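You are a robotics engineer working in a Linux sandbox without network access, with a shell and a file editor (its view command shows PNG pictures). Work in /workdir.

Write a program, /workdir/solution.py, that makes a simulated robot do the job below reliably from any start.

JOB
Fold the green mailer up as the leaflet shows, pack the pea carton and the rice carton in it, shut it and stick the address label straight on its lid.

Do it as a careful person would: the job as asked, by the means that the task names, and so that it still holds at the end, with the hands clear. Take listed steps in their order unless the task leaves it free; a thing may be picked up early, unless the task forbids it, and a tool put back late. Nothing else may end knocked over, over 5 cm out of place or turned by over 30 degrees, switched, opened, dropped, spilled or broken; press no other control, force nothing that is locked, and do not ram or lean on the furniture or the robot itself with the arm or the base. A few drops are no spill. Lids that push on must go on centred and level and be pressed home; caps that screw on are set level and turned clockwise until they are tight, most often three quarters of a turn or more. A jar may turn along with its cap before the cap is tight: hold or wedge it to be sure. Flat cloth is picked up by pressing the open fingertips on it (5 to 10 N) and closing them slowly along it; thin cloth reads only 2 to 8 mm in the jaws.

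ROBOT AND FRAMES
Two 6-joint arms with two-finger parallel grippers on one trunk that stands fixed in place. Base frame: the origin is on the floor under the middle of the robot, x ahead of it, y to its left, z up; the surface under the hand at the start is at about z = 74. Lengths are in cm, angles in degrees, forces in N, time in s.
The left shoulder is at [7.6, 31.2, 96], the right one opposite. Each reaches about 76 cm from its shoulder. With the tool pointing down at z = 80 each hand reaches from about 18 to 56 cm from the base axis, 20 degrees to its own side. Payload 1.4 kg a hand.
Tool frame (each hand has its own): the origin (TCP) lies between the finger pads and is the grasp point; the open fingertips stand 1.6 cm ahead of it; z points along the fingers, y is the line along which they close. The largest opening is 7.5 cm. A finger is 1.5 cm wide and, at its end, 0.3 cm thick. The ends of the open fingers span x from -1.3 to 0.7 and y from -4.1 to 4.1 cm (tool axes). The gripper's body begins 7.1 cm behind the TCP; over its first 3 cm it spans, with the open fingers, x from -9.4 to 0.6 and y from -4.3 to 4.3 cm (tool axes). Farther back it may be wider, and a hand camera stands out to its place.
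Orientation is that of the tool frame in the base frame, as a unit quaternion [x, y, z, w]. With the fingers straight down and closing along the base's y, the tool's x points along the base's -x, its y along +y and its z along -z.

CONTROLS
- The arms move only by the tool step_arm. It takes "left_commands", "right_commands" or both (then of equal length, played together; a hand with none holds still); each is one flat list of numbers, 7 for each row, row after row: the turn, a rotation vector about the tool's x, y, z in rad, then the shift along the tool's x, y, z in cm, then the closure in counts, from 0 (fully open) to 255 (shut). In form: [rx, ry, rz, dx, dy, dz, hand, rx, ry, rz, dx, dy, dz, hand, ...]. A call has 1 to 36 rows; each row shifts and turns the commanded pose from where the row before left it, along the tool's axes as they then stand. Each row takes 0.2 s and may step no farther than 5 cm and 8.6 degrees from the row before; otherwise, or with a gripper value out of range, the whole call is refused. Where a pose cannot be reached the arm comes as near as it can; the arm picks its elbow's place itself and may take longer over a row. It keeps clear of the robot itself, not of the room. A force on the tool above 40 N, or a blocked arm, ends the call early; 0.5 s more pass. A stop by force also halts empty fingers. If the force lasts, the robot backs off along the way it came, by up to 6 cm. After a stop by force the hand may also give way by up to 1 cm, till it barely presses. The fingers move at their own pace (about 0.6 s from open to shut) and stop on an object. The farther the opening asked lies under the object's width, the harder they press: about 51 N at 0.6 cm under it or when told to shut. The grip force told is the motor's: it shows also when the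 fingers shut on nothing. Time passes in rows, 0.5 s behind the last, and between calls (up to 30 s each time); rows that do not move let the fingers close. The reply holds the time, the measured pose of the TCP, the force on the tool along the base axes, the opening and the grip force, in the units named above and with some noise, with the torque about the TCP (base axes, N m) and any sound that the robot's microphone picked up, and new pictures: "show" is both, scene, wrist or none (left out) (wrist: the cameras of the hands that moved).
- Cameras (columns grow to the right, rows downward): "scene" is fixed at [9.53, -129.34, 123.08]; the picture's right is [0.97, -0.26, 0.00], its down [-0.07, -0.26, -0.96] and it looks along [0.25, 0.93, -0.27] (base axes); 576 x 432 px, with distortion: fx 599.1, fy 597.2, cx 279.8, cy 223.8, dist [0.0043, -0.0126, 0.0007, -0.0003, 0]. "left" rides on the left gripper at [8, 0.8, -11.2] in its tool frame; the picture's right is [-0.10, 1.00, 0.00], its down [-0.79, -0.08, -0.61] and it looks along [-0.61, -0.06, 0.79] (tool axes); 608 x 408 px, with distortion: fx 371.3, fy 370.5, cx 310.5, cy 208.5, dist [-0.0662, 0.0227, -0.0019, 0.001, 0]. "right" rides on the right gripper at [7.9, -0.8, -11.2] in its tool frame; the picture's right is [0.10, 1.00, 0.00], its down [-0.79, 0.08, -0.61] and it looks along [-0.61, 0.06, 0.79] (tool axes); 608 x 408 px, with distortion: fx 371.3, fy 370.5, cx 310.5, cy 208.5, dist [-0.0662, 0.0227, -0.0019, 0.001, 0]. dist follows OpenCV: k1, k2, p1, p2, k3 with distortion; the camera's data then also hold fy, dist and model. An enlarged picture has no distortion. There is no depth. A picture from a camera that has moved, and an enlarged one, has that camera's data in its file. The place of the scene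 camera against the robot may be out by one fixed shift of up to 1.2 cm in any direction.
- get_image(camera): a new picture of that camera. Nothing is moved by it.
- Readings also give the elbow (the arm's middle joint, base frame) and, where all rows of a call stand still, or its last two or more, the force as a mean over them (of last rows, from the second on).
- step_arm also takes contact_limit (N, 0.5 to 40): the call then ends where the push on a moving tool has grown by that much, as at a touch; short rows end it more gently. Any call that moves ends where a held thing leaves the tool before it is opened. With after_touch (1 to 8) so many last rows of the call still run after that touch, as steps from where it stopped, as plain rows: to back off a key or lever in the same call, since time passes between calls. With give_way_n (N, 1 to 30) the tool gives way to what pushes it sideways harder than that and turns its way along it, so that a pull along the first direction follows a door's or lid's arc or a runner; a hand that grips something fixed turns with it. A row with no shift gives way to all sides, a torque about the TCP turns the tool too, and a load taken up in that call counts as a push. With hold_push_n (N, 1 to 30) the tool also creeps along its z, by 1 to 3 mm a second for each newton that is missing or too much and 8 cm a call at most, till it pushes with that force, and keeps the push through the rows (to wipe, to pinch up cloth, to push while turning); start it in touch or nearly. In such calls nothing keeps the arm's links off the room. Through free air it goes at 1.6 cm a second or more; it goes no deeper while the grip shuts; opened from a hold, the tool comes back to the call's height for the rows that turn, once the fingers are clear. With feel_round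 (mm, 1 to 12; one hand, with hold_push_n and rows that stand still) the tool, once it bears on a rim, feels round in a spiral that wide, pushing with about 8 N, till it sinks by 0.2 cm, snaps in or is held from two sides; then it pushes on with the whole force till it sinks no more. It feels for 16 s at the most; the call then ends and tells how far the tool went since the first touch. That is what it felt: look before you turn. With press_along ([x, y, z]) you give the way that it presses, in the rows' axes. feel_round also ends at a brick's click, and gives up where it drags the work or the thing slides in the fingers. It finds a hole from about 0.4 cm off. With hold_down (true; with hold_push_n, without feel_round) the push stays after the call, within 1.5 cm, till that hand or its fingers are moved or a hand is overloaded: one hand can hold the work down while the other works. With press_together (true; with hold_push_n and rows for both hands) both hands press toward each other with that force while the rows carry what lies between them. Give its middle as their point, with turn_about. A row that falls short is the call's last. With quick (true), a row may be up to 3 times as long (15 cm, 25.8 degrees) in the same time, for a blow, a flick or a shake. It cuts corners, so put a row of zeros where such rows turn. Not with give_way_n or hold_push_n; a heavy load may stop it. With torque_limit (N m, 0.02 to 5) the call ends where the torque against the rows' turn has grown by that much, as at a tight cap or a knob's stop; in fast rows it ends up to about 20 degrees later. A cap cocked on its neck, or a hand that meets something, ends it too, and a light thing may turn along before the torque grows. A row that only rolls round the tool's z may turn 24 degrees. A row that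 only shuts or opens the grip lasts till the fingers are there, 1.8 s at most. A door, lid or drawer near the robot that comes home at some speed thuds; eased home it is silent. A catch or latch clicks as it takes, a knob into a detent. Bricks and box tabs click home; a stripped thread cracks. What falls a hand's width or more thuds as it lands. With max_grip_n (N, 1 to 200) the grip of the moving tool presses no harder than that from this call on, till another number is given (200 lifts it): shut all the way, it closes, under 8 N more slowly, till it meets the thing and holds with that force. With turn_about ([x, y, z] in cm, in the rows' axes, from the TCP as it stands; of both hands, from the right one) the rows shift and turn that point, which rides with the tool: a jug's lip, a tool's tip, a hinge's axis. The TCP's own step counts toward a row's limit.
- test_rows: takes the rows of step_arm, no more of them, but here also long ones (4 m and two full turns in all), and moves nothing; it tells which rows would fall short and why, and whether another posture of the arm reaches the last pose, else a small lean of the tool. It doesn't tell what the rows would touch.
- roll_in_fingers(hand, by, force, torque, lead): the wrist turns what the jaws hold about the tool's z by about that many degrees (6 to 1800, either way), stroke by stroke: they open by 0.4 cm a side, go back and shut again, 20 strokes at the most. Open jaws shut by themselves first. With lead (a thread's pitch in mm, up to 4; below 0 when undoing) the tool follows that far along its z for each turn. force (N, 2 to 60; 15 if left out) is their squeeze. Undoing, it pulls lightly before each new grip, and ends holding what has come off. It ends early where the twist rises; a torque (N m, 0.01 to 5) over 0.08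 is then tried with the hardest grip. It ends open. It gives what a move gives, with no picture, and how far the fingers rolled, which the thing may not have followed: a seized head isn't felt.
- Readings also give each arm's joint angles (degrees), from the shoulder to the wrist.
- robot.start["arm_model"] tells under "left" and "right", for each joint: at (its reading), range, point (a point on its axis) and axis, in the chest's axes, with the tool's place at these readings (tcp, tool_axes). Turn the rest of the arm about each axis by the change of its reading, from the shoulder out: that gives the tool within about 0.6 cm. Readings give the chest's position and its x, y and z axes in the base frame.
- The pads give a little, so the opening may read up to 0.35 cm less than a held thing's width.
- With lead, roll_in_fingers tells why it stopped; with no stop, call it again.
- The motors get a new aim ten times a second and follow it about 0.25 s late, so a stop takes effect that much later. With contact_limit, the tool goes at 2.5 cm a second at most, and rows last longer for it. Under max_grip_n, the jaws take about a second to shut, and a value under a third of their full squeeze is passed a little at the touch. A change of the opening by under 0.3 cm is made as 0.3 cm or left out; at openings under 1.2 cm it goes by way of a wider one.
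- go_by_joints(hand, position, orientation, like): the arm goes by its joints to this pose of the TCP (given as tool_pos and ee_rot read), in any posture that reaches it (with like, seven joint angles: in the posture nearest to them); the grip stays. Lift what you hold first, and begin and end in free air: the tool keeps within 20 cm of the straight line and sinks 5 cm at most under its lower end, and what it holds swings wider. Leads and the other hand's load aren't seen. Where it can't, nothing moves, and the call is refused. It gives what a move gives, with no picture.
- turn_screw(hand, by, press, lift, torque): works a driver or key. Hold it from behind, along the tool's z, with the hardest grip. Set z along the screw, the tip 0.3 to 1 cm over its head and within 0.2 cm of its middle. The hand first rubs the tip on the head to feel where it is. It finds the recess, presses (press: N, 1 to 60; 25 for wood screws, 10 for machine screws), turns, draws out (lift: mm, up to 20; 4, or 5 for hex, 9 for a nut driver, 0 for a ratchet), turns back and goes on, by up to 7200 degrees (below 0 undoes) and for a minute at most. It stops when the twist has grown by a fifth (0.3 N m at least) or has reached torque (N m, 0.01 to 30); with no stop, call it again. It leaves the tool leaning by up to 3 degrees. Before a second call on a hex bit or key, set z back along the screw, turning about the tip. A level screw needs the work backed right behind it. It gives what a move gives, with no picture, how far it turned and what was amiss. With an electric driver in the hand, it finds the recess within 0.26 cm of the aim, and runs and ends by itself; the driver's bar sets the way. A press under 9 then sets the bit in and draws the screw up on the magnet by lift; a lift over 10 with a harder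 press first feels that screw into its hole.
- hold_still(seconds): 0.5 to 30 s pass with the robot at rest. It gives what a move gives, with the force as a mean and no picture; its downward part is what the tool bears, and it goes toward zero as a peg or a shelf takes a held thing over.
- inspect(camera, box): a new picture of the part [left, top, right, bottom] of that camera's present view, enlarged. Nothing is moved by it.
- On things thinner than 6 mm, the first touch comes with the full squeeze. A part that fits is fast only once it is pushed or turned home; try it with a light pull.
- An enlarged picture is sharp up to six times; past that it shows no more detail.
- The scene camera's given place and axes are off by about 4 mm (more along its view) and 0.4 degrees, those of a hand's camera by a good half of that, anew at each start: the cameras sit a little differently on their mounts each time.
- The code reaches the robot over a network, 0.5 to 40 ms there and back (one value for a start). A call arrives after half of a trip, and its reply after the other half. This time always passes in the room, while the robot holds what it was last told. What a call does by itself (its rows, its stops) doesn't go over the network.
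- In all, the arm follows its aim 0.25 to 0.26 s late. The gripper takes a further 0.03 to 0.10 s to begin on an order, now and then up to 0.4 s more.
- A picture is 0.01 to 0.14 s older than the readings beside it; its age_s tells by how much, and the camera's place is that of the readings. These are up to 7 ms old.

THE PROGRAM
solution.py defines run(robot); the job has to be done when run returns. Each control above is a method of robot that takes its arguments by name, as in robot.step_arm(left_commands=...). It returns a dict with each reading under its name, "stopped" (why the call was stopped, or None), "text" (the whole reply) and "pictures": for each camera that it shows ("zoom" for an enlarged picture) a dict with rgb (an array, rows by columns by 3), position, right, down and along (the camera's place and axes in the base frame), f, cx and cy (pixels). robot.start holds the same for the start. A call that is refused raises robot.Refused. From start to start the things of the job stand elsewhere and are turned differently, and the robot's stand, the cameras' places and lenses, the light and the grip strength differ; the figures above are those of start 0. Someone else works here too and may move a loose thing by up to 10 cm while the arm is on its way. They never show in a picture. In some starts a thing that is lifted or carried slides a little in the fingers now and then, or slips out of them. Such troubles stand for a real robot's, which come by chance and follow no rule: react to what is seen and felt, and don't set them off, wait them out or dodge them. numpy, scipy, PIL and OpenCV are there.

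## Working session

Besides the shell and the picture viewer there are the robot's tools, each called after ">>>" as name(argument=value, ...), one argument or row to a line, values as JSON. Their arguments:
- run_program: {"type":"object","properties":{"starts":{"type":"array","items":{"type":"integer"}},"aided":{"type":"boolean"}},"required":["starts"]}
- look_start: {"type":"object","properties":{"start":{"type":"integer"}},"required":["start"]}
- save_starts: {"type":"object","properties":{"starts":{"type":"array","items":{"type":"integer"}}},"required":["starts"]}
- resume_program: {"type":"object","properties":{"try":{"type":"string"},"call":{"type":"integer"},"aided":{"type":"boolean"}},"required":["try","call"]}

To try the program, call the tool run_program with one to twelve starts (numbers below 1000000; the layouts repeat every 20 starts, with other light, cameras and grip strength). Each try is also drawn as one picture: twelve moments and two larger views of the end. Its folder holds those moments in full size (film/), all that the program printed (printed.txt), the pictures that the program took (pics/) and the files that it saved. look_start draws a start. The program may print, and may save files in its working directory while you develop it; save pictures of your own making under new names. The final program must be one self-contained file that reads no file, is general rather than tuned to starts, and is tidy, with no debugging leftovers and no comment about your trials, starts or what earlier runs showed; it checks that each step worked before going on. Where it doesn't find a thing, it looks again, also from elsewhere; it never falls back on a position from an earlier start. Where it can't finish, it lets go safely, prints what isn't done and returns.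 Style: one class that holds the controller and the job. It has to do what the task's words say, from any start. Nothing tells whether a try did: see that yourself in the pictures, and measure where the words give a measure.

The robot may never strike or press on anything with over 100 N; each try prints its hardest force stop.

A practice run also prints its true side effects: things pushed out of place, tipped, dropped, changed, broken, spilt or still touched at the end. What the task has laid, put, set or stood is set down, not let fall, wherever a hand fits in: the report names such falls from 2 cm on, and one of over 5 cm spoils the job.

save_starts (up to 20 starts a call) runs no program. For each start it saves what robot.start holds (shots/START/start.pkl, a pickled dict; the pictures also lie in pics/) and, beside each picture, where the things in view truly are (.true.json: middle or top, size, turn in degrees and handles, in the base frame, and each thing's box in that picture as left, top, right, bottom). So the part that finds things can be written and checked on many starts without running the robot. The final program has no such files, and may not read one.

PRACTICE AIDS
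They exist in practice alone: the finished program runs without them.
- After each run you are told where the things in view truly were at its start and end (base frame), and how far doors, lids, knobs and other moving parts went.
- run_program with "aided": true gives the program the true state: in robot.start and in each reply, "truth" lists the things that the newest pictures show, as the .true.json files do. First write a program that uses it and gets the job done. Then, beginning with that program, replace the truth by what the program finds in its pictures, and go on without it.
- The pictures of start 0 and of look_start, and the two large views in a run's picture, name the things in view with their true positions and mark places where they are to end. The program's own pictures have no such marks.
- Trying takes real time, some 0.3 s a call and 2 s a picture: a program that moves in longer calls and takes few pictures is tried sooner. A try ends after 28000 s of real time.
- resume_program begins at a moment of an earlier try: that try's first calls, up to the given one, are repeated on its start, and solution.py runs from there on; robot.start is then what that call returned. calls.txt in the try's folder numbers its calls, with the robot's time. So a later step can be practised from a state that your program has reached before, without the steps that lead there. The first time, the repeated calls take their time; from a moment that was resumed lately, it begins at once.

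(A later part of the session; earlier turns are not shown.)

```bash
cd /workdir; grep -rl "test_rows" tools runs/*/calls.txt 2>/dev/null | head; cat tools/body.py | head -50; sed -n 1,25p tools/recs.py
```

```text
runs/006_start17/calls.txt
runs/023_start3/calls.txt
runs/023_start9/calls.txt
import numpy as np
from kin import *
def line(a,b,r,n): return [(*(np.array(a)+(np.array(b)-np.array(a))*t),r) for t in np.linspace(0,1,n)]
def spheres(a,q,w,h):
    """name -> (n,4) spheres in base frame"""
    p,R,P,A=a.fk(q); o={}
    def tool(n,L): L=np.array(L,float); o[n]=np.c_[L[:,:3]@R.T+p,L[:,3]]
    f=[]
    for s in (1,-1):
        y=lambda t:s*(w/2+t)
        f+=line((0.3,y(.15),1.3),(-0.4,y(1),-5.5),0,6)+line((-0.4,y(.15),1.3),(-8.4,y(1),-5.5),0,8)+line((0,y(.15),1.3),(-4.4,y(1),-5.5),0,6)
    f=np.array(f); f[:,3]=0.3+(1.3-f[:,2])/6.8*0.7; tool('finger',f)
    tool('body',[(x,y,-7.5,1.5) for x in np.linspace(-8.2,-0.6,5) for y in np.linspace(-3.2,3.2,4)]+[(-8,0,-10,1.4)])
    tool('wrist',line((-4.4,0,-10),(-4.4,0,-17),2.9,5))
    cy=0.8 if h=='left' else -0.8
    tool('cam',[(8,cy,-11.2,1.7)]+line((-1,0,-11.5),(7,cy,-11.3),0.6,6))
    c=P[4]+A[4]*3.95; up=(P[3]-c); up-=A[3]*(up@A[3]); up/=np.linalg.norm(up)
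    o['m5']=np.array(line(c-A[4]*4,c-A[4]*6.3,3.2,3)+line(c-A[4]*4+up*2,c-A[4]*6+up*2,2.4,2)+line(c+up*3.5,c+up*3.5+A[4]*2,2.2,2))
    o['m4']=np.array(line(P[3]-A[3]*1.2,P[3]+A[3]*1.2,3.5,3))
    d=P[3]-P[2]; d/=np.linalg.norm(d); n=np.cross(A[3],d); n*=np.sign(n[2])
    o['fore']=np.array(line(P[3]-d*4,P[2]+n*4,3.5,9)); o['upper']=np.array(line(P[1],P[2],3.7,8))
    return o
def gap(o1,o2):
    best=(99,'')
    for n,a in o1.items():
        for m,b in o2.items():
            d=(np.linalg.norm(a[:,None,:3]-b[None,:,:3],axis=-1)-a[:,None,3]-b[None,:,3]).min()
            if d<best[0]: best=(d,n+'-'+m)
    return best
def boxgap(o,c,R,half,skip=()):
    best=(99,'')
    for n,a in o.items():
        if n in skip: continue
        d=np.abs((a[:,:3]-c)@R)-half; d=(np.linalg.norm(np.maximum(d,0),axis=1)+np.minimum(d.max(1),0)-a[:,3]).min()
        if d<best[0]: best=(d,n)
    return best
import sys,pickle,glob,types,re,os; sys.path.insert(0,'/workdir/tools')
import numpy as np, cv2
np.set_printoptions(precision=2,suppress=True,linewidth=200)
m=types.ModuleType('sol'); exec(''.join(open(f).read() for f in sorted(glob.glob('/workdir/src/[a-e]_*.py'))),m.__dict__)
def recs(run):
    o=[]; f=open(f'/workdir/runs/{run}/rec.pkl','rb')
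    while 1:
        try: o.append(pickle.load(f))
        except EOFError: return o
class R0: 
    class Refused(Exception): pass
def job(run):
    r=R0(); p=f'/workdir/runs/{run}/start.pkl'
    r.start=pickle.load(open(p if os.path.exists(p) else f"/workdir/shots/{int(run.split('start')[1])%20}/start.pkl",'rb')); j=m.MailerJob(r); return j
def img(v): return cv2.imdecode(v['jpg'],1)[...,::-1]
def views(j,r,cal=True):
    if cal: j.edge=24 if r['step']!='survey' else None; j.calibration=r['cal'].copy(); j.covariance=r['cov'].copy(); j.gain=dict(r['gain'])
    o=[]
    for v in r['views']:
        j.reading=dict(j.reading,**v['reading']); w=j.view(v['camera'],dict(v['pic'],rgb=img(v))); w['rgb']=img(v); o.append(w)
    return o
def und(v,rec):
    p=rec['pic']; im=img(rec)
    return cv2.undistort(im,v['lens'],np.array(p['dist'],float)) if np.any(p.get('dist',0)) else im.copy()
def draw(j,v,rec,kind,state,col=(255,0,255),im=None):
```

```bash
cd /workdir; wc -l src/*.py; cat src/a_head.py; cat src/b_ctrl.py
```

```text
  182 src/a_head.py
  257 src/b_ctrl.py
  358 src/c_vis.py
  441 src/d_fold.py
  324 src/e_pack.py
    2 src/z_run.py
 1564 total
"""Fold the green mailer up, pack the two cartons in it, shut it and stick the label on its lid.

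Lengths are in cm, angles in degrees and forces in N. Most moves are given in the mailer's frame:
the origin lies on the table under the middle of its base, u points to the lid and v to the left.
They are written for the right hand and are mirrored for the left one.
"""
import re

import cv2
import numpy as np
from scipy.spatial.transform import Rotation

HANDS = ('left', 'right')
TABLE = 74.0
MIRROR = np.diag([1.0, -1.0, 1.0])

# The six joints: stiffness in N m/rad, the friction and the sag that a command has to lead by,
# and the most that they may turn in a row without making the arm ring.
JOINTS = [0, 1, 3, 4, 5, 6]
STIFFNESS = np.array([70, 75, 80, 11, 11, 10.0])
FRICTION = np.radians([0.21, 0.6, 0.5, 0.32, 0.38, 0.32])
SAG = np.radians([0, 0.05, -0.22, 0, 0, 0])
PACE = np.radians([8, 8, 9, 13, 13, 15])

# The calibration: for each arm six joint zeros, its camera's mount and the tool's shift in the home
# posture; then the scene camera's pose. These are their spreads before anything is seen.
HOME = np.radians([0, 28, 82, 70, 90, 0])
SLOT = {'left': 0, 'right': 15, 'scene': 30}
SPREAD = np.array(2 * [0.6, 0.7, 0.8, 3, 1.8, 3, 0.2, 0.2, 0.2, 0.25, 0.25, 0.25, 0.15, 0.15, 0.15]
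                  + [0.8, 0.8, 0.8, 0.4, 0.4, 0.4])

CARD_COLOUR = np.array([79.0, 117.0, 89.0])
CARTON = (9.5, 5.4, 2.8)
BOARD = (32.0, 17.0)
FEEDER_TOP = 8.4
LID_TOP = 5.6


def vec(*values):
    return np.array(values, float)


def sind(angle):
    return np.sin(np.radians(angle))


def cosd(angle):
    return np.cos(np.radians(angle))


def turn(axis, angle):
    """Matrix of a turn about a unit axis."""
    x, y, z = axis
    cross = np.array([[0, -z, y], [z, 0, -x], [-y, x, 0]], float)
    return np.eye(3) + sind(angle) * cross + (1 - cosd(angle)) * cross @ cross


def rx(angle):
    return turn((1, 0, 0), angle)


def ry(angle):
    return turn((0, 1, 0), angle)


def rz(angle):
    return turn((0, 0, 1), angle)


def spin(degrees):
    """Matrix of a rotation vector in degrees."""
    size = np.linalg.norm(degrees)
    return turn(degrees / size, size) if size > 1e-9 else np.eye(3)


def rotvec(matrix):
    """Rotation vector of a matrix, in radians."""
    sine = vec(matrix[2, 1] - matrix[1, 2], matrix[0, 2] - matrix[2, 0], matrix[1, 0] - matrix[0, 1]) / 2
    size = np.linalg.norm(sine)
    if size < 1e-4:
        return Rotation.from_matrix(matrix).as_rotvec()
    return sine * np.arctan2(size, (np.trace(matrix) - 1) / 2) / size


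def lean(forward=0.0, inward=0.0, yaw=0.0):
    """A hand that points down, turned by yaw (0: it closes along v), then tilted in and forward."""
    return ry(-forward) @ rx(inward) @ rz(yaw) @ np.diag([-1.0, 1.0, -1.0])


def via(point, axes, width=0.0, finger=0, rows=1, force=(0, 0, 0), tip=1.6):
    """A waypoint for the middle of the fingertips, or for the pad of the finger at tool y = +-1."""
    return dict(point=vec(*point), axes=axes, width=width, rows=rows, force=vec(*force),
                offset=vec(0, finger * width / 2, tip))


def face(outline):
    """The corners of a flat outline, points along its rim and the rim's direction at each."""
    corners = np.array([(u, v, 0) for u, v in outline], float)
    if np.cross(corners, np.roll(corners, -1, 0)).sum() < 0:
        corners = corners[::-1]
    points, along = [], []
    for a, b in zip(corners, np.roll(corners, -1, 0)):
        length = np.linalg.norm(b - a)
        count = max(1, round(length / 0.7))
        points += [a + (b - a) * (i + 0.5) / count for i in range(count)]
        along += [(b - a) / length] * count
    return corners, np.array(points), np.array(along)


def rectangle(u0, u1, v0, v1):
    return [(u0, v0), (u1, v0), (u1, v1), (u0, v1)]


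def blank():
    """The mailer's panels, lying flat: name -> (parent, point on the crease, its axis, face)."""
    def both_halves(half):
        return face(half + [(u, -v) for u, v in half[::-1]])

    panels = {
        'base': (None, vec(6.15, 0, 0), (0, 1, 0), face(rectangle(-6.15, 6.15, -10.3, 10.3))),
        'front': ('base', vec(-6.15, 0, 0), (0, 1, 0),
                  both_halves([(-10.45, 0.4), (-10.8, 0.9), (-11.48, 1.15), (-11.48, 10), (-6.15, 10)])),
        'back': ('base', vec(6.15, 0, 0), (0, -1, 0), face(rectangle(6.15, 11.5, -10, 10))),
        'lid': ('back', vec(11.5, 0, 0), (0, -1, 0), face(rectangle(11.5, 23.5, -9.3, 9.3))),
        'flap': ('lid', vec(23.5, 0, 0), (0, -1, 0),
                 both_halves([(28.15, 6.65), (27.42, 8.2), (26.1, 8.75), (23.5, 8.78)]))}
    ear = [(6.45, 10), (11.26, 10), (11.05, 13.3), (9.7, 15.78), (6.5, 15.79)]
    wing = [(11.82, 9.3), (22.8, 9.3), (21.26, 13.6), (16.76, 13.6), (14.15, 12.27), (12.36, 10.73)]
    for side, sign in (('left ', 1), ('right ', -1)):
        for name, parent, crease, outline in (
                ('back ear', 'back', 10, ear),
                ('front ear', 'front', 10, [(-u, v) for u, v in ear]),
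                ('wall', 'base', 10.3, rectangle(-6.2, 6.2, 10.3, 15.7)),
                ('top', side + 'wall', 15.7, rectangle(-5.87, 5.87, 15.7, 16.3)),
                ('inner', side + 'top', 16.3, [(-5.86, 16.3), (5.86, 16.3), (5.58, 21.5), (-5.58, 21.5)]),
                ('wing', 'lid', 9.3, wing)):
            panels[side + name] = (parent, vec(0, sign * crease, 0), (sign, 0, 0),
                                   face([(u, sign * v) for u, v in outline]))
    return panels


PANELS = blank()
CARTON_FACES = [(axes, offset, face(rectangle(-a / 2, a / 2, -b / 2, b / 2))) for axes, offset, a, b in (
    (np.eye(3), vec(0, 0, CARTON[2] / 2), CARTON[0], CARTON[1]),
    (rx(90), vec(0, CARTON[1] / 2, 0), CARTON[0], CARTON[2]),
    (rx(90), vec(0, -CARTON[1] / 2, 0), CARTON[0], CARTON[2]),
    (ry(90), vec(CARTON[0] / 2, 0, 0), CARTON[2], CARTON[1]),
    (ry(90), vec(-CARTON[0] / 2, 0, 0), CARTON[2], CARTON[1]))]
CONTENTS_FACE = face(rectangle(-5.2, 5.4, -7.8, 7.8))
# The label's origin is the middle of the line where its loose end bends.
LABEL_FACE = face(rectangle(0, 6.15, -5, 5))
LABEL_END = face(rectangle(-3.05, 0, -5, 5))

# Where a hand waits: with its camera over the mailer, or out of the other hand's way.
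PARK = via((-3, -19, 19), lean(8, 5, 80), 7.5)
ASIDE = via((-4, -25, 17), lean(10, 16, 75), 7.5)


class MailerJob:
    """The controller of both arms, the vision and the steps of the job."""

    def __init__(self, robot):
        self.robot = robot
        self.reading = robot.start
        self.chain = {hand: self.read_chain(hand) for hand in HANDS}
        self.calibration = np.zeros(len(SPREAD))
        self.covariance = np.diag(SPREAD ** 2)
        self.gain = {camera: np.ones(3) for camera in SLOT}
        self.scene = robot.start['pictures']['scene']
        self.mailer = dict(x=42.0, y=0.0, z=0.15, yaw=0.0)
        self.loose = {}
        self.found = {}
        self.edge = None
        self.carrying = None
        self.heard = ''
        self.work, self.other = 'right', 'left'
        self.set_frame(self.mailer)
        self.aim, self.sent, self.joints, self.lead, self.friction, self.last = {}, {}, {}, {}, {}, {}
        self.unsure = set()
        for hand in HANDS:
            self.restart(hand)

    # ------------------------------------------------------------------ kinematics

    def read_chain(self, hand):
        model, chest = self.robot.start['arm_model'][hand], vec(*self.robot.start['chest position'])
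        axes = np.array(model['axis'], float)[JOINTS]
        return dict(at=np.radians(model['at'])[JOINTS], range=np.radians(model['range'])[JOINTS],
                    points=np.array(model['point'])[JOINTS] + chest, tcp=chest + model['tcp'],
                    axes=axes / np.linalg.norm(axes, axis=1)[:, None],
                    tool=Rotation.from_matrix(np.array(model['tool_axes']).T).as_matrix())

    def forward(self, hand, joints):
        """The tool's place and axes, and a point and the axis of each joint."""
        chain = self.chain[hand]
        turned, shift, points, axes = np.eye(3), np.zeros(3), [], []
        for point, axis, angle in zip(chain['points'], chain['axes'], np.degrees(joints - chain['at'])):
            points.append(turned @ point + shift)
            axes.append(turned @ axis)
            step = turn(axis, angle)
            shift = shift + turned @ (point - step @ point)
            turned = turned @ step
        return turned @ chain['tcp'] + shift, turned @ chain['tool'], np.array(points), np.array(axes)

    def inverse(self, hand, place, tool, joints, lead=0.0):
        """Joints that come nearest to a pose, and how far short they fall in cm and in degrees."""
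        limits = self.chain[hand]['range'] + (self.zeros(hand) - lead)[:, None]
        low = limits[:, 0] + np.radians([3, 3, 26, 2.5, 3, 3])
        high = limits[:, 1] - np.radians([3, 3, 3, 2.5, 3, 3])
        joints, place = np.clip(joints, low, high), place - self.shift(hand)
        for _ in range(30):
            at, axes, points, joint_axes = self.forward(hand, joints)
            error = np.r_[place - at, 6 * rotvec(tool @ axes.T)]
            jacobian = np.vstack([np.cross(joint_axes, at - points).T, 6 * joint_axes.T])
            damping = (0.2 + 12 * min(np.linalg.norm(error), 1)) * np.eye(6)
            for _ in range(2):
                step = np.linalg.solve(jacobian.T @ jacobian + damping, jacobian.T @ error)
                blocked = ((joints <= low) & (step < 0)) | ((joints >= high) & (step > 0))
                if not blocked.any():
                    break
                jacobian[:, blocked] = 0
            size = np.abs(step).max()
            joints = np.clip(joints + step * 0.3 / max(size, 0.3), low, high)
            if size < 2e-3:
                break
        return joints, np.linalg.norm(error[:3]), np.degrees(np.linalg.norm(error[3:]) / 6)

    def shortfall(self, hand, waypoint):
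        """How badly the arm misses a waypoint, and the joints that it would take."""
        goal = self.in_base(hand, waypoint)
        way = goal['place'] - self.chain[hand]['points'][0]
        joints = np.r_[np.arctan2(way[1], way[0]) * self.chain[hand]['axes'][0][2], HOME[1:]]
        for _ in range(4):
            joints, cm, degrees = self.inverse(hand, goal['place'], goal['axes'], joints)
        return cm + degrees / 3, joints

    def zeros(self, hand):
        return np.radians(self.calibration[SLOT[hand]:SLOT[hand] + 6])

    def shift(self, hand):
        """What has to be added to the tool's place that the true joints give."""
        drift = self.forward(hand, HOME + self.zeros(hand))[0] - self.forward(hand, HOME)[0]
        return self.calibration[SLOT[hand] + 12:SLOT[hand] + 15] - drift

    def slopes(self, hand, joints):
        """How the tool shifts, in cm, and turns for a degree at each joint."""
        tcp, _, points, axes = self.forward(hand, joints + self.zeros(hand))
        return np.vstack([np.radians(np.cross(axes, tcp - points)).T, axes.T])

    def read_joints(self, hand):
        return np.radians(self.reading[hand + '_joint angles'])[JOINTS]

    def read_pose(self, hand):
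        return vec(*self.reading[hand + '_tool_pos']), Rotation.from_quat(self.reading[hand + '_ee_rot']).as_matrix()

    def pose(self, hand):
        """Where the tool truly is: its reading, corrected by the calibration."""
        place, axes = self.read_pose(hand)
        read = self.forward(hand, self.read_joints(hand))
        true = self.forward(hand, self.read_joints(hand) + self.zeros(hand))
        return place + true[0] - read[0] + self.shift(hand), true[1] @ read[1].T @ axes

    # ------------------------------------------------------------------ motion

    def set_frame(self, thing, z=0.0):
        self.origin, self.axes = vec(thing['x'], thing['y'], TABLE + z), rz(thing['yaw'])

    def use(self, hand):
        self.work, self.other = hand, HANDS[hand == 'left']

    def in_base(self, hand, waypoint):
        if 'place' in waypoint:
            return waypoint
        side = MIRROR if hand == 'left' else np.eye(3)
        axes, offset = self.axes @ side @ waypoint['axes'] @ side, side @ waypoint['offset']
        return dict(waypoint, axes=axes, offset=offset, force=self.axes @ side @ waypoint['force'],
                    place=self.origin + self.axes @ side @ waypoint['point'] - axes @ offset)

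    def local(self, hand, point):
        """A point of the base frame in the terms of this hand's waypoints."""
        return (MIRROR if hand == 'left' else np.eye(3)) @ self.axes.T @ (point - self.origin)

    def tip(self, hand=None):
        """Where the point of the hand is that its last waypoint was given for."""
        hand = hand or self.work
        place, axes = self.pose(hand)
        return self.local(hand, place + axes @ self.aim[hand]['offset'])

    def width(self, hand=None):
        return self.reading[(hand or self.work) + '_width']

    def restart(self, hand, sent=None):
        """Plan on from where the hand stands."""
        place, axes = self.pose(hand)
        before = self.aim.get(hand, dict(width=self.width(hand), offset=vec(0, 0, 1.6)))
        self.aim[hand] = dict(before, place=place, axes=axes, force=np.zeros(3), rows=1)
        self.sent[hand] = sent or self.read_pose(hand)
        self.joints[hand] = self.last[hand] = self.read_joints(hand) + self.zeros(hand)
        self.lead[hand], self.friction[hand] = np.zeros(6), np.zeros(6)
        self.unsure.add(hand)

    def command(self, hand, goal):
        """The pose to ask for so that the soft arm comes to the goal and pushes with its force."""
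        joints = self.inverse(hand, goal['place'], goal['axes'], self.joints[hand], self.lead[hand])[0]
        place, axes, points, joint_axes = self.forward(hand, joints)
        levers = np.cross(joint_axes, place + axes @ goal['offset'] - points)
        spring = levers @ goal['force'] / 100 / STIFFNESS
        spring /= max(1, np.linalg.norm(spring @ levers) / 8.5, np.linalg.norm(spring @ joint_axes) / 0.26)
        self.friction[hand] = np.clip(self.friction[hand] + (joints + spring - self.last[hand]) / 0.007, -1, 1)
        self.joints[hand], self.last[hand] = joints, joints + spring
        self.lead[hand] = spring + self.friction[hand] * FRICTION + SAG
        return self.forward(hand, joints + self.lead[hand] - self.zeros(hand))[:2]

    def plan(self, ways):
        """Rows for each hand, the pose that each row asks for and the waypoint that it leads to."""
        rows, poses, leads_to = {hand: [] for hand in ways}, {hand: [] for hand in ways}, []
        for index in range(max(len(way) for way in ways.values())):
            count, legs = 1, {}
            for hand, way in ways.items():
                start, end = self.aim[hand], way[min(index, len(way) - 1)]
                twist = np.degrees(rotvec(start['axes'].T @ end['axes']))
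                legs[hand], self.aim[hand] = (start, end, twist), end
                shift = end['place'] - start['place']
                lands = (end['place'] + end['axes'] @ end['offset'])[2] < TABLE + 1.3
                count = int(np.ceil(max(count, end['rows'] if index < len(way) else 1, np.linalg.norm(twist) / 7,
                                        np.linalg.norm(shift) / 3, -shift[2] * lands / 0.7,
                                        np.linalg.norm(end['force'] - start['force']) / 5)))
            for part in np.arange(1, count + 1) / count:
                steps, before = {}, dict(self.last)
                for hand, (start, end, twist) in legs.items():
                    goal = {key: start[key] + part * (end[key] - start[key])
                            for key in ('place', 'width', 'offset', 'force')}
                    place, axes = self.command(hand, dict(goal, axes=start['axes'] @ spin(part * twist)))
                    steps[hand] = (place - self.sent[hand][0], rotvec(self.sent[hand][1].T @ axes),
                                   round(255 * (1 - np.clip(goal['width'], 0, 7.5) / 7.5)))
                split = 1 + int(max(max(np.linalg.norm(shift) / 4.8, np.linalg.norm(twist) / 0.145,
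                                        (np.abs(self.last[hand] - before[hand]) / PACE).max())
                                    for hand, (shift, twist, _) in steps.items()))
                leads_to += [index] * split
                for hand, (shift, twist, closure) in steps.items():
                    for _ in range(split):
                        place, axes = self.sent[hand]
                        rows[hand].append([*twist / split, *axes.T @ shift / split, closure])
                        self.sent[hand] = place + shift / split, axes @ spin(np.degrees(twist / split))
                        poses[hand].append(self.sent[hand])
        return rows, poses, leads_to

    def move(self, work=(), other=(), grip=None, resumed=0, **named):
        """Take the hands through their waypoints together.

        After a jolt a hand that holds the work presses again, a little less, and the move goes on more
        slowly. Raises RuntimeError where that doesn't help.
        """
        named = {**named, **{hand: way for hand, way in ((self.work, work), (self.other, other)) if way}}
        ways = {hand: [self.in_base(hand, point) for point in way] for hand, way in named.items()}
        rows, poses, leads_to = self.plan(ways)
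        for first in range(0, len(leads_to), 36):
            order = {hand + '_commands': np.ravel(rows[hand][first:first + 36]).tolist() for hand in ways}
            self.reading = self.robot.step_arm(show='none', **order, **({'max_grip_n': grip} if grip else {}))
            self.heard += self.reading['text']
            stopped = self.reading['stopped']
            short = re.search(r'out of reach.*?row (\d+)', self.reading['text'])
            if not stopped and not short:
                continue
            holding = {hand: self.aim[hand] for hand in HANDS if hand not in ways}
            row = short if not stopped else re.search(r'row (\d+)', stopped)
            row = min(first + (int(row.group(1)) - 1 if row else 0), len(leads_to) - 1)
            for hand in ways:
                self.restart(hand, None if stopped else poses[hand][row])
                self.aim[hand]['width'] = 7.5 * (1 - rows[hand][row][6] / 255)
            for hand in holding if stopped else ():
                self.restart(hand)
            if resumed > 2 or stopped and ('blocked' in stopped or 'left the tool' in stopped and self.carrying):
                raise RuntimeError(stopped or 'a pose is out of reach')
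            for hand, aim in holding.items():
                if stopped and aim['force'].any():
                    self.move(resumed=resumed + 1, **{hand: [dict(aim, rows=5, force=0.85 * aim['force'])]})
            index = leads_to[row] + (not stopped)
            if index <= leads_to[-1]:
                rest = {hand: way[min(index, len(way) - 1):] for hand, way in ways.items()}
                self.move(grip=grip, resumed=resumed + 1,
                          **{hand: [dict(way[0], rows=way[0]['rows'] + 2)] + way[1:] for hand, way in rest.items()})
            return

    def both(self, way):
        self.move(left=way, right=way)

    def wait(self, seconds):
        self.reading = self.robot.hold_still(seconds=seconds)

    def resync(self):
        """In free air, give each hand whose commanded pose is in doubt an absolute one."""
        for hand in sorted(self.unsure):
            place, axes = self.read_pose(hand)
            place = place + vec(0, 0, 0.5)
            try:
                self.reading = self.robot.go_by_joints(
                    hand=hand, position=place.tolist(), like=list(self.reading[hand + '_joint angles']),
                    orientation=Rotation.from_matrix(axes).as_quat().tolist())
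            except self.robot.Refused:
                continue
            self.restart(hand, (place, axes))
            self.unsure.discard(hand)

    def rise(self, hand, height=14.0, back=0.0, width=None):
        """Waypoints that take the push off a hand, draw it back along its fingers and lift it."""
        place, axes = self.pose(hand)
        here = dict(self.aim[hand], place=place, axes=axes, force=np.zeros(3), rows=3)
        here['width'] = here['width'] if width is None else width
        place = place - back * axes[:, 2] + vec(0, 0, 1.5)
        high = vec(place[0], place[1], max(place[2], TABLE + height))
        return [here, dict(here, place=place, rows=2), dict(here, place=high, rows=1)]

    def park(self):
        """Take both hands up beside the mailer, from where their cameras see it."""
        x, y, yaw = (self.mailer[key] for key in ('x', 'y', 'yaw'))
        self.set_frame(dict(x=np.clip(x, 36, 44), y=np.clip(y, -12, 12), yaw=np.clip(yaw, -8, 8)))
        self.both([PARK])
        self.resync()
        self.set_frame(self.mailer)

    def retreat(self):
        """Let go of whatever is pinched and get clear of the work."""
        for _ in range(2):
            try:
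                self.move(grip=200, **{hand: self.rise(hand, 19, 4, min(7.5, self.width(hand) + 1.5))
                                       for hand in HANDS})
                self.carrying = None
                return self.park()
            except (RuntimeError, self.robot.Refused):
                for hand in HANDS:
                    self.restart(hand)

    def press(self, hand, point, axes, force, above=9.0):
        """Come down on a point with shut fingers and keep pushing on it."""
        point = vec(*point)
        self.move(**{hand: [via(point + (0, 0, above), axes), via(point + (0, 0, 2), axes)]})
        self.move(**{hand: [via(point, axes, rows=3), via(point, axes, rows=5, force=(0, 0, -force))]})
```

```bash
cd /workdir; cat src/e_pack.py; cat src/z_run.py
```

```text
    # ------------------------------------------------------------------ packing

    def carton_grip(self, carton):
        """Set the frame under a carton, facing the way that the left hand takes it best; give the hand's axes."""
        choices = []
        for yaw in (carton['yaw'], carton['yaw'] + 180):
            self.set_frame(dict(carton, yaw=yaw), carton['z'] - CARTON[2] / 2)
            for roll in (0, 4, -4, 8, -8, 12, -12, 16, -16):
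                axes = rx(roll) @ lean(30)
                misses = [self.shortfall('left', via(point, axes, tip=0)) for point in ((-1, 0, 2), (-2, 0, 10))]
                outward = max(0, carton['y'] - 12 * sind(yaw) - 52)
                choices.append((30 * misses[0][0] + 8 * misses[1][0] + abs(roll) + 2 * abs(misses[0][1][5]) + outward,
                                yaw, roll))
        _, yaw, roll = min(choices)
        self.set_frame(dict(carton, yaw=yaw), carton['z'] - CARTON[2] / 2)
        return rx(roll) @ lean(30)

    def pick_carton(self, kind):
        """Take a carton across its width and lift it; give its state as it lay, or None."""
        carton = self.find(kind)
        axes = self.carton_grip(carton)
        self.move([via((-3, 0, 15), axes, 7.5, tip=0), via((-1.5, 0, 7), axes, 7.5, rows=4, tip=0)])
        seen = self.see_thing([self.view('left')], kind, carton)
        if not seen or np.hypot(seen['x'] - carton['x'], seen['y'] - carton['y']) > 2.5:
            self.move([via((-3, 0, 15), axes, 7.5, tip=0)])
            return None
        heading = np.degrees(np.arctan2(self.axes[1, 0], self.axes[0, 0]))
        self.set_frame(dict(seen, yaw=heading + (seen['yaw'] - heading + 90) % 180 - 90), seen['z'] - CARTON[2] / 2)
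        self.move([via((-1, 0, 5.5), axes, 7.5, tip=0), via((-1, 0, 2), axes, 7.5, rows=4, tip=0)])
        self.move([via((-1, 0, 2), axes, rows=6, tip=0)], grip=25)
        if abs(self.width() - CARTON[1]) > 0.6:
            self.move([via((-1, 0, 2), axes, 7.5, rows=4, tip=0), via((-3, 0, 15), axes, 7.5, tip=0)], grip=200)
            return None
        self.carrying = kind
        self.move([via((-1, 0, 5), axes, rows=3, tip=0), via((-2, 0, 10.5), axes, tip=0)])
        return seen

    def carton_in_hand(self, kind):
        """How far along the fingers' plane the carried carton lies from where it was taken: shift and pitch."""
        middle = self.origin + self.axes @ MIRROR @ (self.tip() + (1, 0, -0.6))
        guess = dict(x=middle[0], y=middle[1], z=middle[2] - TABLE, yaw=self.mailer['yaw'])
        state, doubt, agreeing = self.fit([self.view(camera) for camera in SLOT], kind, guess,
                                          dict(x=1, y=0.4, z=0.8, yaw=3, pitch=10, roll=5))
        if agreeing < 25 or doubt['pitch'] > 3 or doubt['x'] > 0.4:
            return np.zeros(3), 0.0
        shift = self.axes.T @ (vec(state['x'], state['y'], TABLE + state['z']) - middle)
        return np.clip(shift, -2, 2) * (1, 0, 1), np.clip(state['pitch'], -15, 15)

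    def is_packed(self, kind):
        """Whether the carton's top shows inside the mailer."""
        patch = np.array([[(u, v, 3.1) for u in np.arange(-3, 3.1)] for v in np.arange(-8, 8.1, 0.5)])
        for hand in HANDS:
            view = self.view(hand)
            coloured = self.sample(self.colours(view, kind)[1], self.project(view, patch @ self.axes.T + self.origin))
            if (coloured > 0).sum() > 30:
                return True
        return False

    def pack(self, kind, v, attempt):
        self.use('left')
        self.loose = {}
        if attempt and self.is_packed(kind):
            return True
        self.move([via((-3, -26, 19), lean(10, 0, 30), 7.5)], [ASIDE])
        if self.pick_carton(kind):
            self.set_frame(self.mailer)
            self.move([via((-2.5, -16, 11.5), lean(30), force=(0, 0, 1), tip=0),
                       via((-1.2, v, 10.5), lean(30), rows=3, force=(0, 0, 1), tip=0)])
            if abs(self.width() - CARTON[1]) < 0.6:
                shift, pitch = self.carton_in_hand(kind)
                axes, offset = lean(30 + pitch), ry(-pitch) @ (vec(-1, 0, 0.6) - shift)

                def over(u, z, width=0.0, rows=3, force=0.0):
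                    return via(vec(u, v, z) + offset, axes, width, rows=rows, force=(0, 0, force), tip=0)

                self.move([over(0, 7.7, force=1), over(0, 2.6, rows=5, force=1), over(0.4, 1.7, force=-2),
                           over(0.4, 1.7, rows=2, force=-2)])
                self.carrying = None
                self.move([over(0.4, 1.8, 6.5, 4), over(-0.5, 8.5, 6.5)], grip=200)
        self.carrying = None
        self.move(self.rise(self.work, 17, width=7.5), grip=200)
        self.look()
        return self.is_packed(kind)

    # ------------------------------------------------------------------ shutting

    @staticmethod
    def on_lid(opening, along, ahead, v):
        """A point so far along the lid and so far before its inside, with the lid open by an angle."""
        return vec(6.15 - along * cosd(opening) - ahead * sind(opening), v,
                   5.5 + along * sind(opening) - ahead * cosd(opening))

    def crease_wings(self, attempt):
        """Pinch both wings of the upright lid and turn them forward."""
        def wing(angle, width=0.0, back=0.0, rows=2, down=0.0):
            axes = rz(-angle) @ lean(0, 48, 90)
            point = self.on_lid(90, 7, 2 * sind(angle), -9.3 - 2 * cosd(angle)) - back * axes[:, 2]
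            return via(point, axes, width, rows=rows, force=(0, 0, -down))

        wings = [hand + ' wing' for hand in HANDS]
        self.loose = dict.fromkeys(wings, (0, 80))
        start = max(0.0, min(self.mailer.get(name, 0) for name in wings))
        self.both([wing(start, 5, 9), wing(start, 5, 4), wing(start, 5, rows=3), wing(start, rows=4), wing(start)])
        self.both([wing(angle, down=2) for angle in np.linspace(start, 70, 5)[1:]])
        for first, second in (HANDS, HANDS[::-1]):
            self.move(**{first: [wing(85, down=2), wing(102, down=2), wing(102, down=2, rows=10), wing(85), wing(68)],
                         second: [wing(68, down=2)]})
        self.both([wing(60), wing(60, 4, rows=3), wing(60, 4, 6)])
        self.look(**dict.fromkeys(wings, 54))
        return all(self.mailer[name] > 30 for name in wings)

    def hold_carton(self, work):
        """The other hand holds the packed box down by a carton while the working hand starts on its way."""
        holding = lean(18, 24, 80)
        self.move(work, [via((-5, -15, 16), holding), via((-3, -6.2, 13), holding)])
        self.press(self.other, (-2, -3.4, 3.1), holding, 14, 5)

    def fold_wing(self, hand, attempt):
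        """Squeeze a wing nearly flat against the lid, so that it springs back to square."""
        self.use(hand)
        self.loose = {hand + ' wing': (40, 110)}

        def wing(angle, gap, force=0.0, radius=(2.6, 2.0, 3.0)[attempt % 3], out=0.0, rows=3):
            ahead = radius * sind(angle) - 0.15 * cosd(angle)
            point = self.on_lid(90, 7.2, ahead, -9.3 - radius * cosd(angle) - 0.15 * sind(angle) - out)
            return via(point, lean(0, 60, 90), ahead + 0.15 + gap, 1, rows, (0, force * sind(angle), 0))

        self.hold_carton([via((0, -24, 17), lean(5, 45, 90), 4)])
        self.move([wing(48, 1.3, out=8, rows=2), wing(48, 1.6, out=1.7, rows=2), wing(55, 1.6, rows=2),
                   wing(75, 1.5, 3.5), wing(95, 1.3, 6.5), wing(115, 0.8, 7), wing(135, 0.3, 7, 2.9),
                   wing(150, 0, 6, 3.2), wing(160, 0, 6, 3.2)], grip=20)
        squeezed = 0.7 < self.width() < 2.4
        self.wait(2)
        self.move([wing(140, 0.3, 3, 3.2), wing(115, 0.7, 2, 3.2), wing(95, 1.9, 0, 3.2),
                   wing(90, 1.9, 0, 3.2, 2.5, 2), wing(90, 1.9, 0, 3.2, 6, 2)], grip=200)
        self.move(other=self.rise(self.other))
        self.look(**{hand + ' wing': 90 if squeezed else 55})
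        return squeezed

    def crease_flap(self, attempt):
        """Pinch the tuck flap from the side and fold it forward, leaning the lid back meanwhile."""
        self.use('right' if self.mailer['y'] < -4 else 'left')
        self.loose = {'flap': (0, 80), 'lid': (-20, 20)}

        def flap(angle, opening=90.0, width=0.0, out=0.0, rows=2, inward=0.0, back=0.0):
            point = self.on_lid(opening, 12 + 2.8 * cosd(angle), 2.8 * sind(angle), -6.2 - out)
            force = inward * vec(cosd(opening), 0, -sind(opening)) + back * vec(sind(opening), 0, cosd(opening))
            return via(point, ry(opening - angle - 90) @ lean(0, 50, 90), width, rows=rows, force=force)

        start = max(0.0, self.mailer.get('flap', 0))
        self.hold_carton([via((2, -22, 21), lean(0, 45, 90), 5)])
        self.move([flap(start, width=5, out=10), flap(start, width=5, out=4), flap(start, width=5, rows=3),
                   flap(start, rows=4), flap(start)])
        pinched = self.width() > 0.1
        if pinched:
            self.move([flap(start + part * (108 - start), 90 + 30 * part, inward=2, back=5 * min(1, 0.3 + 2 * part))
                       for part in np.linspace(0.15, 1, 6)])
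            self.wait(3)
            self.move([flap(88, 108, back=1.5), flap(68, 94), flap(54, 86)])
            start = 54
        self.move([flap(start, 88, 3, rows=4), flap(start, 88, 3, 6)])
        self.move(other=self.rise(self.other))
        self.look(flap=start)
        return pinched

    def shut_lid(self, attempt):
        """Astride the lid's ridge, bend the flap under and carry the lid down; the other hand presses it home."""
        def ridge(opening, angle, forward, width, inward=0.0, down=0.0, above=0.0):
            point = self.on_lid(opening, 12 + 3.3 * cosd(angle) + 0.15 * sind(angle) + above,
                                3.3 * sind(angle) - 0.15 * cosd(angle), -2)
            force = inward * vec(cosd(opening), 0, -sind(opening)) - down * vec(sind(opening), 0, cosd(opening))
            return via(point, lean(forward, 36, 90), width, 1, 3, force)

        self.loose = {'lid': (0, 90), 'flap': (40, 100)}
        if self.mailer.get('lid', 0) > 85:
            return True
        self.move([via((0, -14, 25), lean(5, 40, 90), 4), ridge(90, 55, 0, 4, above=3.5), ridge(90, 55, 0, 4),
                   ridge(90, 75, 0, 4, 3), ridge(87, 90, 0, 4, 5)], [ASIDE])
        self.move([ridge(*step) for step in (
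            (78, 96, 0, 4, 5.5, 1.5), (66, 102, 0, 3.9, 5.5, 2.3), (56, 110, 2, 3.7, 5, 2.3), (46, 118, 11, 3.45, 4, 2.3),
            (36, 120, 20, 3.45, 3, 2.3), (26, 120, 30, 3.45, 2.5, 2.3), (19, 120, 35, 3.45, 2, 2.3),
            (14, 118, 36, 3.5, 2, 2.5))])
        pressing = lean(5, 36, 90)
        self.move(other=[via((-2, -13, 14), pressing), via((-2.5, -6.3, 10), pressing),
                         via((-2.5, -6.3, 7.6), pressing, rows=4, force=(0, 0, -2))])
        self.move(self.rise(self.work, 12, 3.5, 4.2) + [ASIDE])
        self.move(other=[via((-2.8, -6.3, LID_TOP), pressing, rows=rows, force=(0, 0, -15)) for rows in (6, 4)])
        self.move(other=self.rise(self.other))
        self.look(lid=90, flap=90)
        return self.mailer['lid'] > 85

    # ------------------------------------------------------------------ label

    def peel_label(self, v):
        """Pinch the label's loose end at v and twist it off the feeder; give where its origin lies in the tool."""
        label = self.find('label')
        self.set_frame(label, label['z'])
        forward = next((angle for angle in (45, 40, 35, 30) if all(
            self.shortfall('right', via(point, lean(angle, 27, -90)))[0] < 0.6
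            for point in ((-3.5, v, -2), (-2.5, v, 5)))), 25)
        axes, back = lean(forward, 27, -90), vec(-sind(forward), 0, cosd(forward))
        low = -1.4 * cosd(forward) / sind(forward)
        width = min((1.4 - low) / sind(forward), 7.5)
        self.move([via((-6, v, 10), axes, width, -1), via((-5.5, v, 2), axes, width, -1, 4)])
        seen = self.see_thing([self.view('right')], 'label', label)
        if not seen or np.hypot(seen['x'] - label['x'], seen['y'] - label['y']) > 2:
            self.move([via((-6, v, 10), axes, width, -1)])
            return None
        self.set_frame(seen, seen['z'])
        self.move([via((-5, v, low), axes, width, -1, 2), via((-1.95, v, low), axes, width, -1, 3),
                   via((-1.75, v, 1), axes, width - 1, -1, 4), via(1.4 * back + (0, v, 0), axes, 0.6, rows=5),
                   via(1.2 * back + (0, v, 0), axes, 0.6, rows=2, force=-back)])
        point = self.tip()
        self.move([via(point, axes, 0.6, rows=2), via(point, axes, rows=7)])
        point, (tcp, tool) = self.tip(), self.pose('right')
        for twist in (-11, -17, -24, 19):
            self.move([via(point + (0, 0, 0.3), axes @ rz(twist), rows=5) for _ in range(2)]
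                      + [via(point + (0, 0, 1.8), axes, rows=rows) for rows in (5, 2)])
            if self.tip()[2] - point[2] > 1.2:
                self.move([via(point + (-1, 0, 8), axes)])
                return tool.T @ (self.origin - tcp)
            self.move([via(point, axes, rows=3)])
        self.move([via(point, axes, 2, rows=4), via(point + 5 * back, axes, 2, rows=3), via((-6, v, 10), axes, 2)])
        return None

    def label_in_hand(self, origin):
        """The state of the carried label, or None if it isn't there."""
        views, (tcp, tool) = [self.view(camera) for camera in SLOT], self.pose('right')
        x, y, z = tcp + tool @ origin - (0, 0, TABLE)
        state = max((dict(x=x, y=y, z=z, yaw=self.mailer['yaw'], pitch=pitch) for pitch in range(-20, 61, 10)),
                    key=lambda tried: self.cover(views, 'label', tried) @ (1, -0.3))
        state = self.fit(views, 'label', state, dict(x=0.8, y=0.8, z=0.6, yaw=8, pitch=12, roll=6, bend=10))[0]
        coloured, missing = self.cover(views, 'label', state)
        return state if coloured > 40 and missing < coloured else None

    def stick_label(self, attempt):
        """Lay the label on the lid, far edge first, and press it on with the other hand."""
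        self.use('right')
        self.loose = {'lid': (60, 90)}
        self.move([via((-3, -26, 19), lean(10, 0, 20), 7.5)], [ASIDE])
        origin = self.peel_label((-2.2, -3.3)[attempt % 2])
        self.set_frame(self.mailer)
        if origin is None:
            return False
        axes, hinge = lean(38, 27, -90), vec(-1.4, -2, LID_TOP)
        self.move([via(hinge + (-1, -10, 10), axes), via(hinge + (0, 0, 8), axes, rows=4)])
        label = self.label_in_hand(origin)
        if label is None:
            self.move([ASIDE])
            return False
        straighten = rx(-np.clip(label['roll'], -8, 8)) @ rz(self.mailer['yaw'] - label['yaw'])
        grip = straighten @ (self.tip() - self.local('right', vec(label['x'], label['y'], TABLE + label['z'])))
        axes = straighten @ axes

        def laid(angle, above=0.0, force=0.0):
            point = hinge + grip + vec(6.15 * (1 - cosd(angle)), 0, 6.15 * sind(angle) + above)
            return via(point, axes, rows=3, force=(0, 0, -force))

        pitch = max(label['pitch'], 0)
        self.move([laid(pitch, 1.5)] + [laid(angle, 0.1) for angle in np.linspace(pitch, 0, 4)] + [laid(0, force=1)])
        pressing = lean(0, 42, 90)
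        self.move(other=[via((3, -10, 15), pressing)])
        self.press(self.other, (2.6, 0, LID_TOP), pressing, 10, 5)
        point = self.tip()
        self.move([via(point, axes, 1, rows=4), via(point + 4.5 * vec(-sind(38), 0, cosd(38)), axes, 1, rows=5),
                   via((-9, -10, 15), axes, 1), via((-6, -24, 18), lean(15, 16, -10), 7.5), ASIDE])
        self.move(other=self.rise(self.other, 8))
        pressing = lean(8, 25, 90)
        for u, v in ((3.9, -1.8), (3.9, 5.8), (0.3, 2), (-3.2, 5.4), (-3.2, 2), (-3.2, -1.4)):
            self.move(other=[via((u, v, LID_TOP + 2), pressing), via((u, v, LID_TOP), pressing, rows=2),
                             via((u, v, LID_TOP), pressing, rows=4, force=(0, 0, -9)),
                             via((u, v, LID_TOP), pressing, rows=2, force=(0, 0, -9)),
                             via((u, v, LID_TOP), pressing, rows=2), via((u, v, LID_TOP + 2), pressing)])
        self.move(other=self.rise(self.other))
        self.look()
        x, y, _ = self.origin + self.axes @ hinge
        stuck = self.see_thing([self.view(hand) for hand in HANDS], 'label',
                               dict(x=x, y=y, z=LID_TOP, yaw=self.mailer['yaw']))
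        if not stuck or abs(stuck['yaw'] - self.mailer['yaw']) > 10:
            print('The label may not lie straight on the lid.')
        return True

    # ------------------------------------------------------------------ the job

    def steps(self):
        """What isn't done if the step fails, the step with its arguments, and how often it is tried."""
        return [('the blank does not lie ready', self.place_blank, (), 5),
                ('the front wall is not raised', self.raise_front, (), 3),
                ('the front wall does not stand', self.fold_front, (), 3),
                ('the back wall does not stand', self.fold_back, (), 3),
                ('the right ears are not folded in', self.fold_ears, ('right',), 3),
                ('the left ears are not folded in', self.fold_ears, ('left',), 3),
                ('the right side is not locked', self.fold_side, ('right',), 4),
                ('the left side is not locked', self.fold_side, ('left',), 4),
                ('the pea carton is not packed', self.pack, ('pea', 3.9), 5),
                ('the rice carton is not packed', self.pack, ('rice', -3.9), 5),
                ('the lid wings are not creased', self.crease_wings, (), 3),
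                ('the right lid wing is not folded', self.fold_wing, ('right',), 3),
                ('the left lid wing is not folded', self.fold_wing, ('left',), 3),
                ('the tuck flap is not folded', self.crease_flap, (), 3),
                ('the lid is not shut', self.shut_lid, (), 3),
                ('the label is not stuck on', self.stick_label, (), 4)]

    def succeeds(self, step, arguments, attempt):
        """Try a step once; after a stop, get clear and see where the mailer is."""
        try:
            return step(*arguments, attempt)
        except (RuntimeError, self.robot.Refused):
            self.retreat()
            self.look()
            return False

    def run(self):
        undone = 'the things of the job are not found'
        try:
            self.survey()
            for undone, step, arguments, tries in self.steps():
                if not any(self.succeeds(step, arguments, attempt) for attempt in range(tries)):
                    raise RuntimeError('the step failed each time')
        except (RuntimeError, self.robot.Refused) as reason:
            self.retreat()
            print(f'Not finished: {undone} ({reason}); the steps after that are not done.')


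def run(robot):
    MailerJob(robot).run()
```

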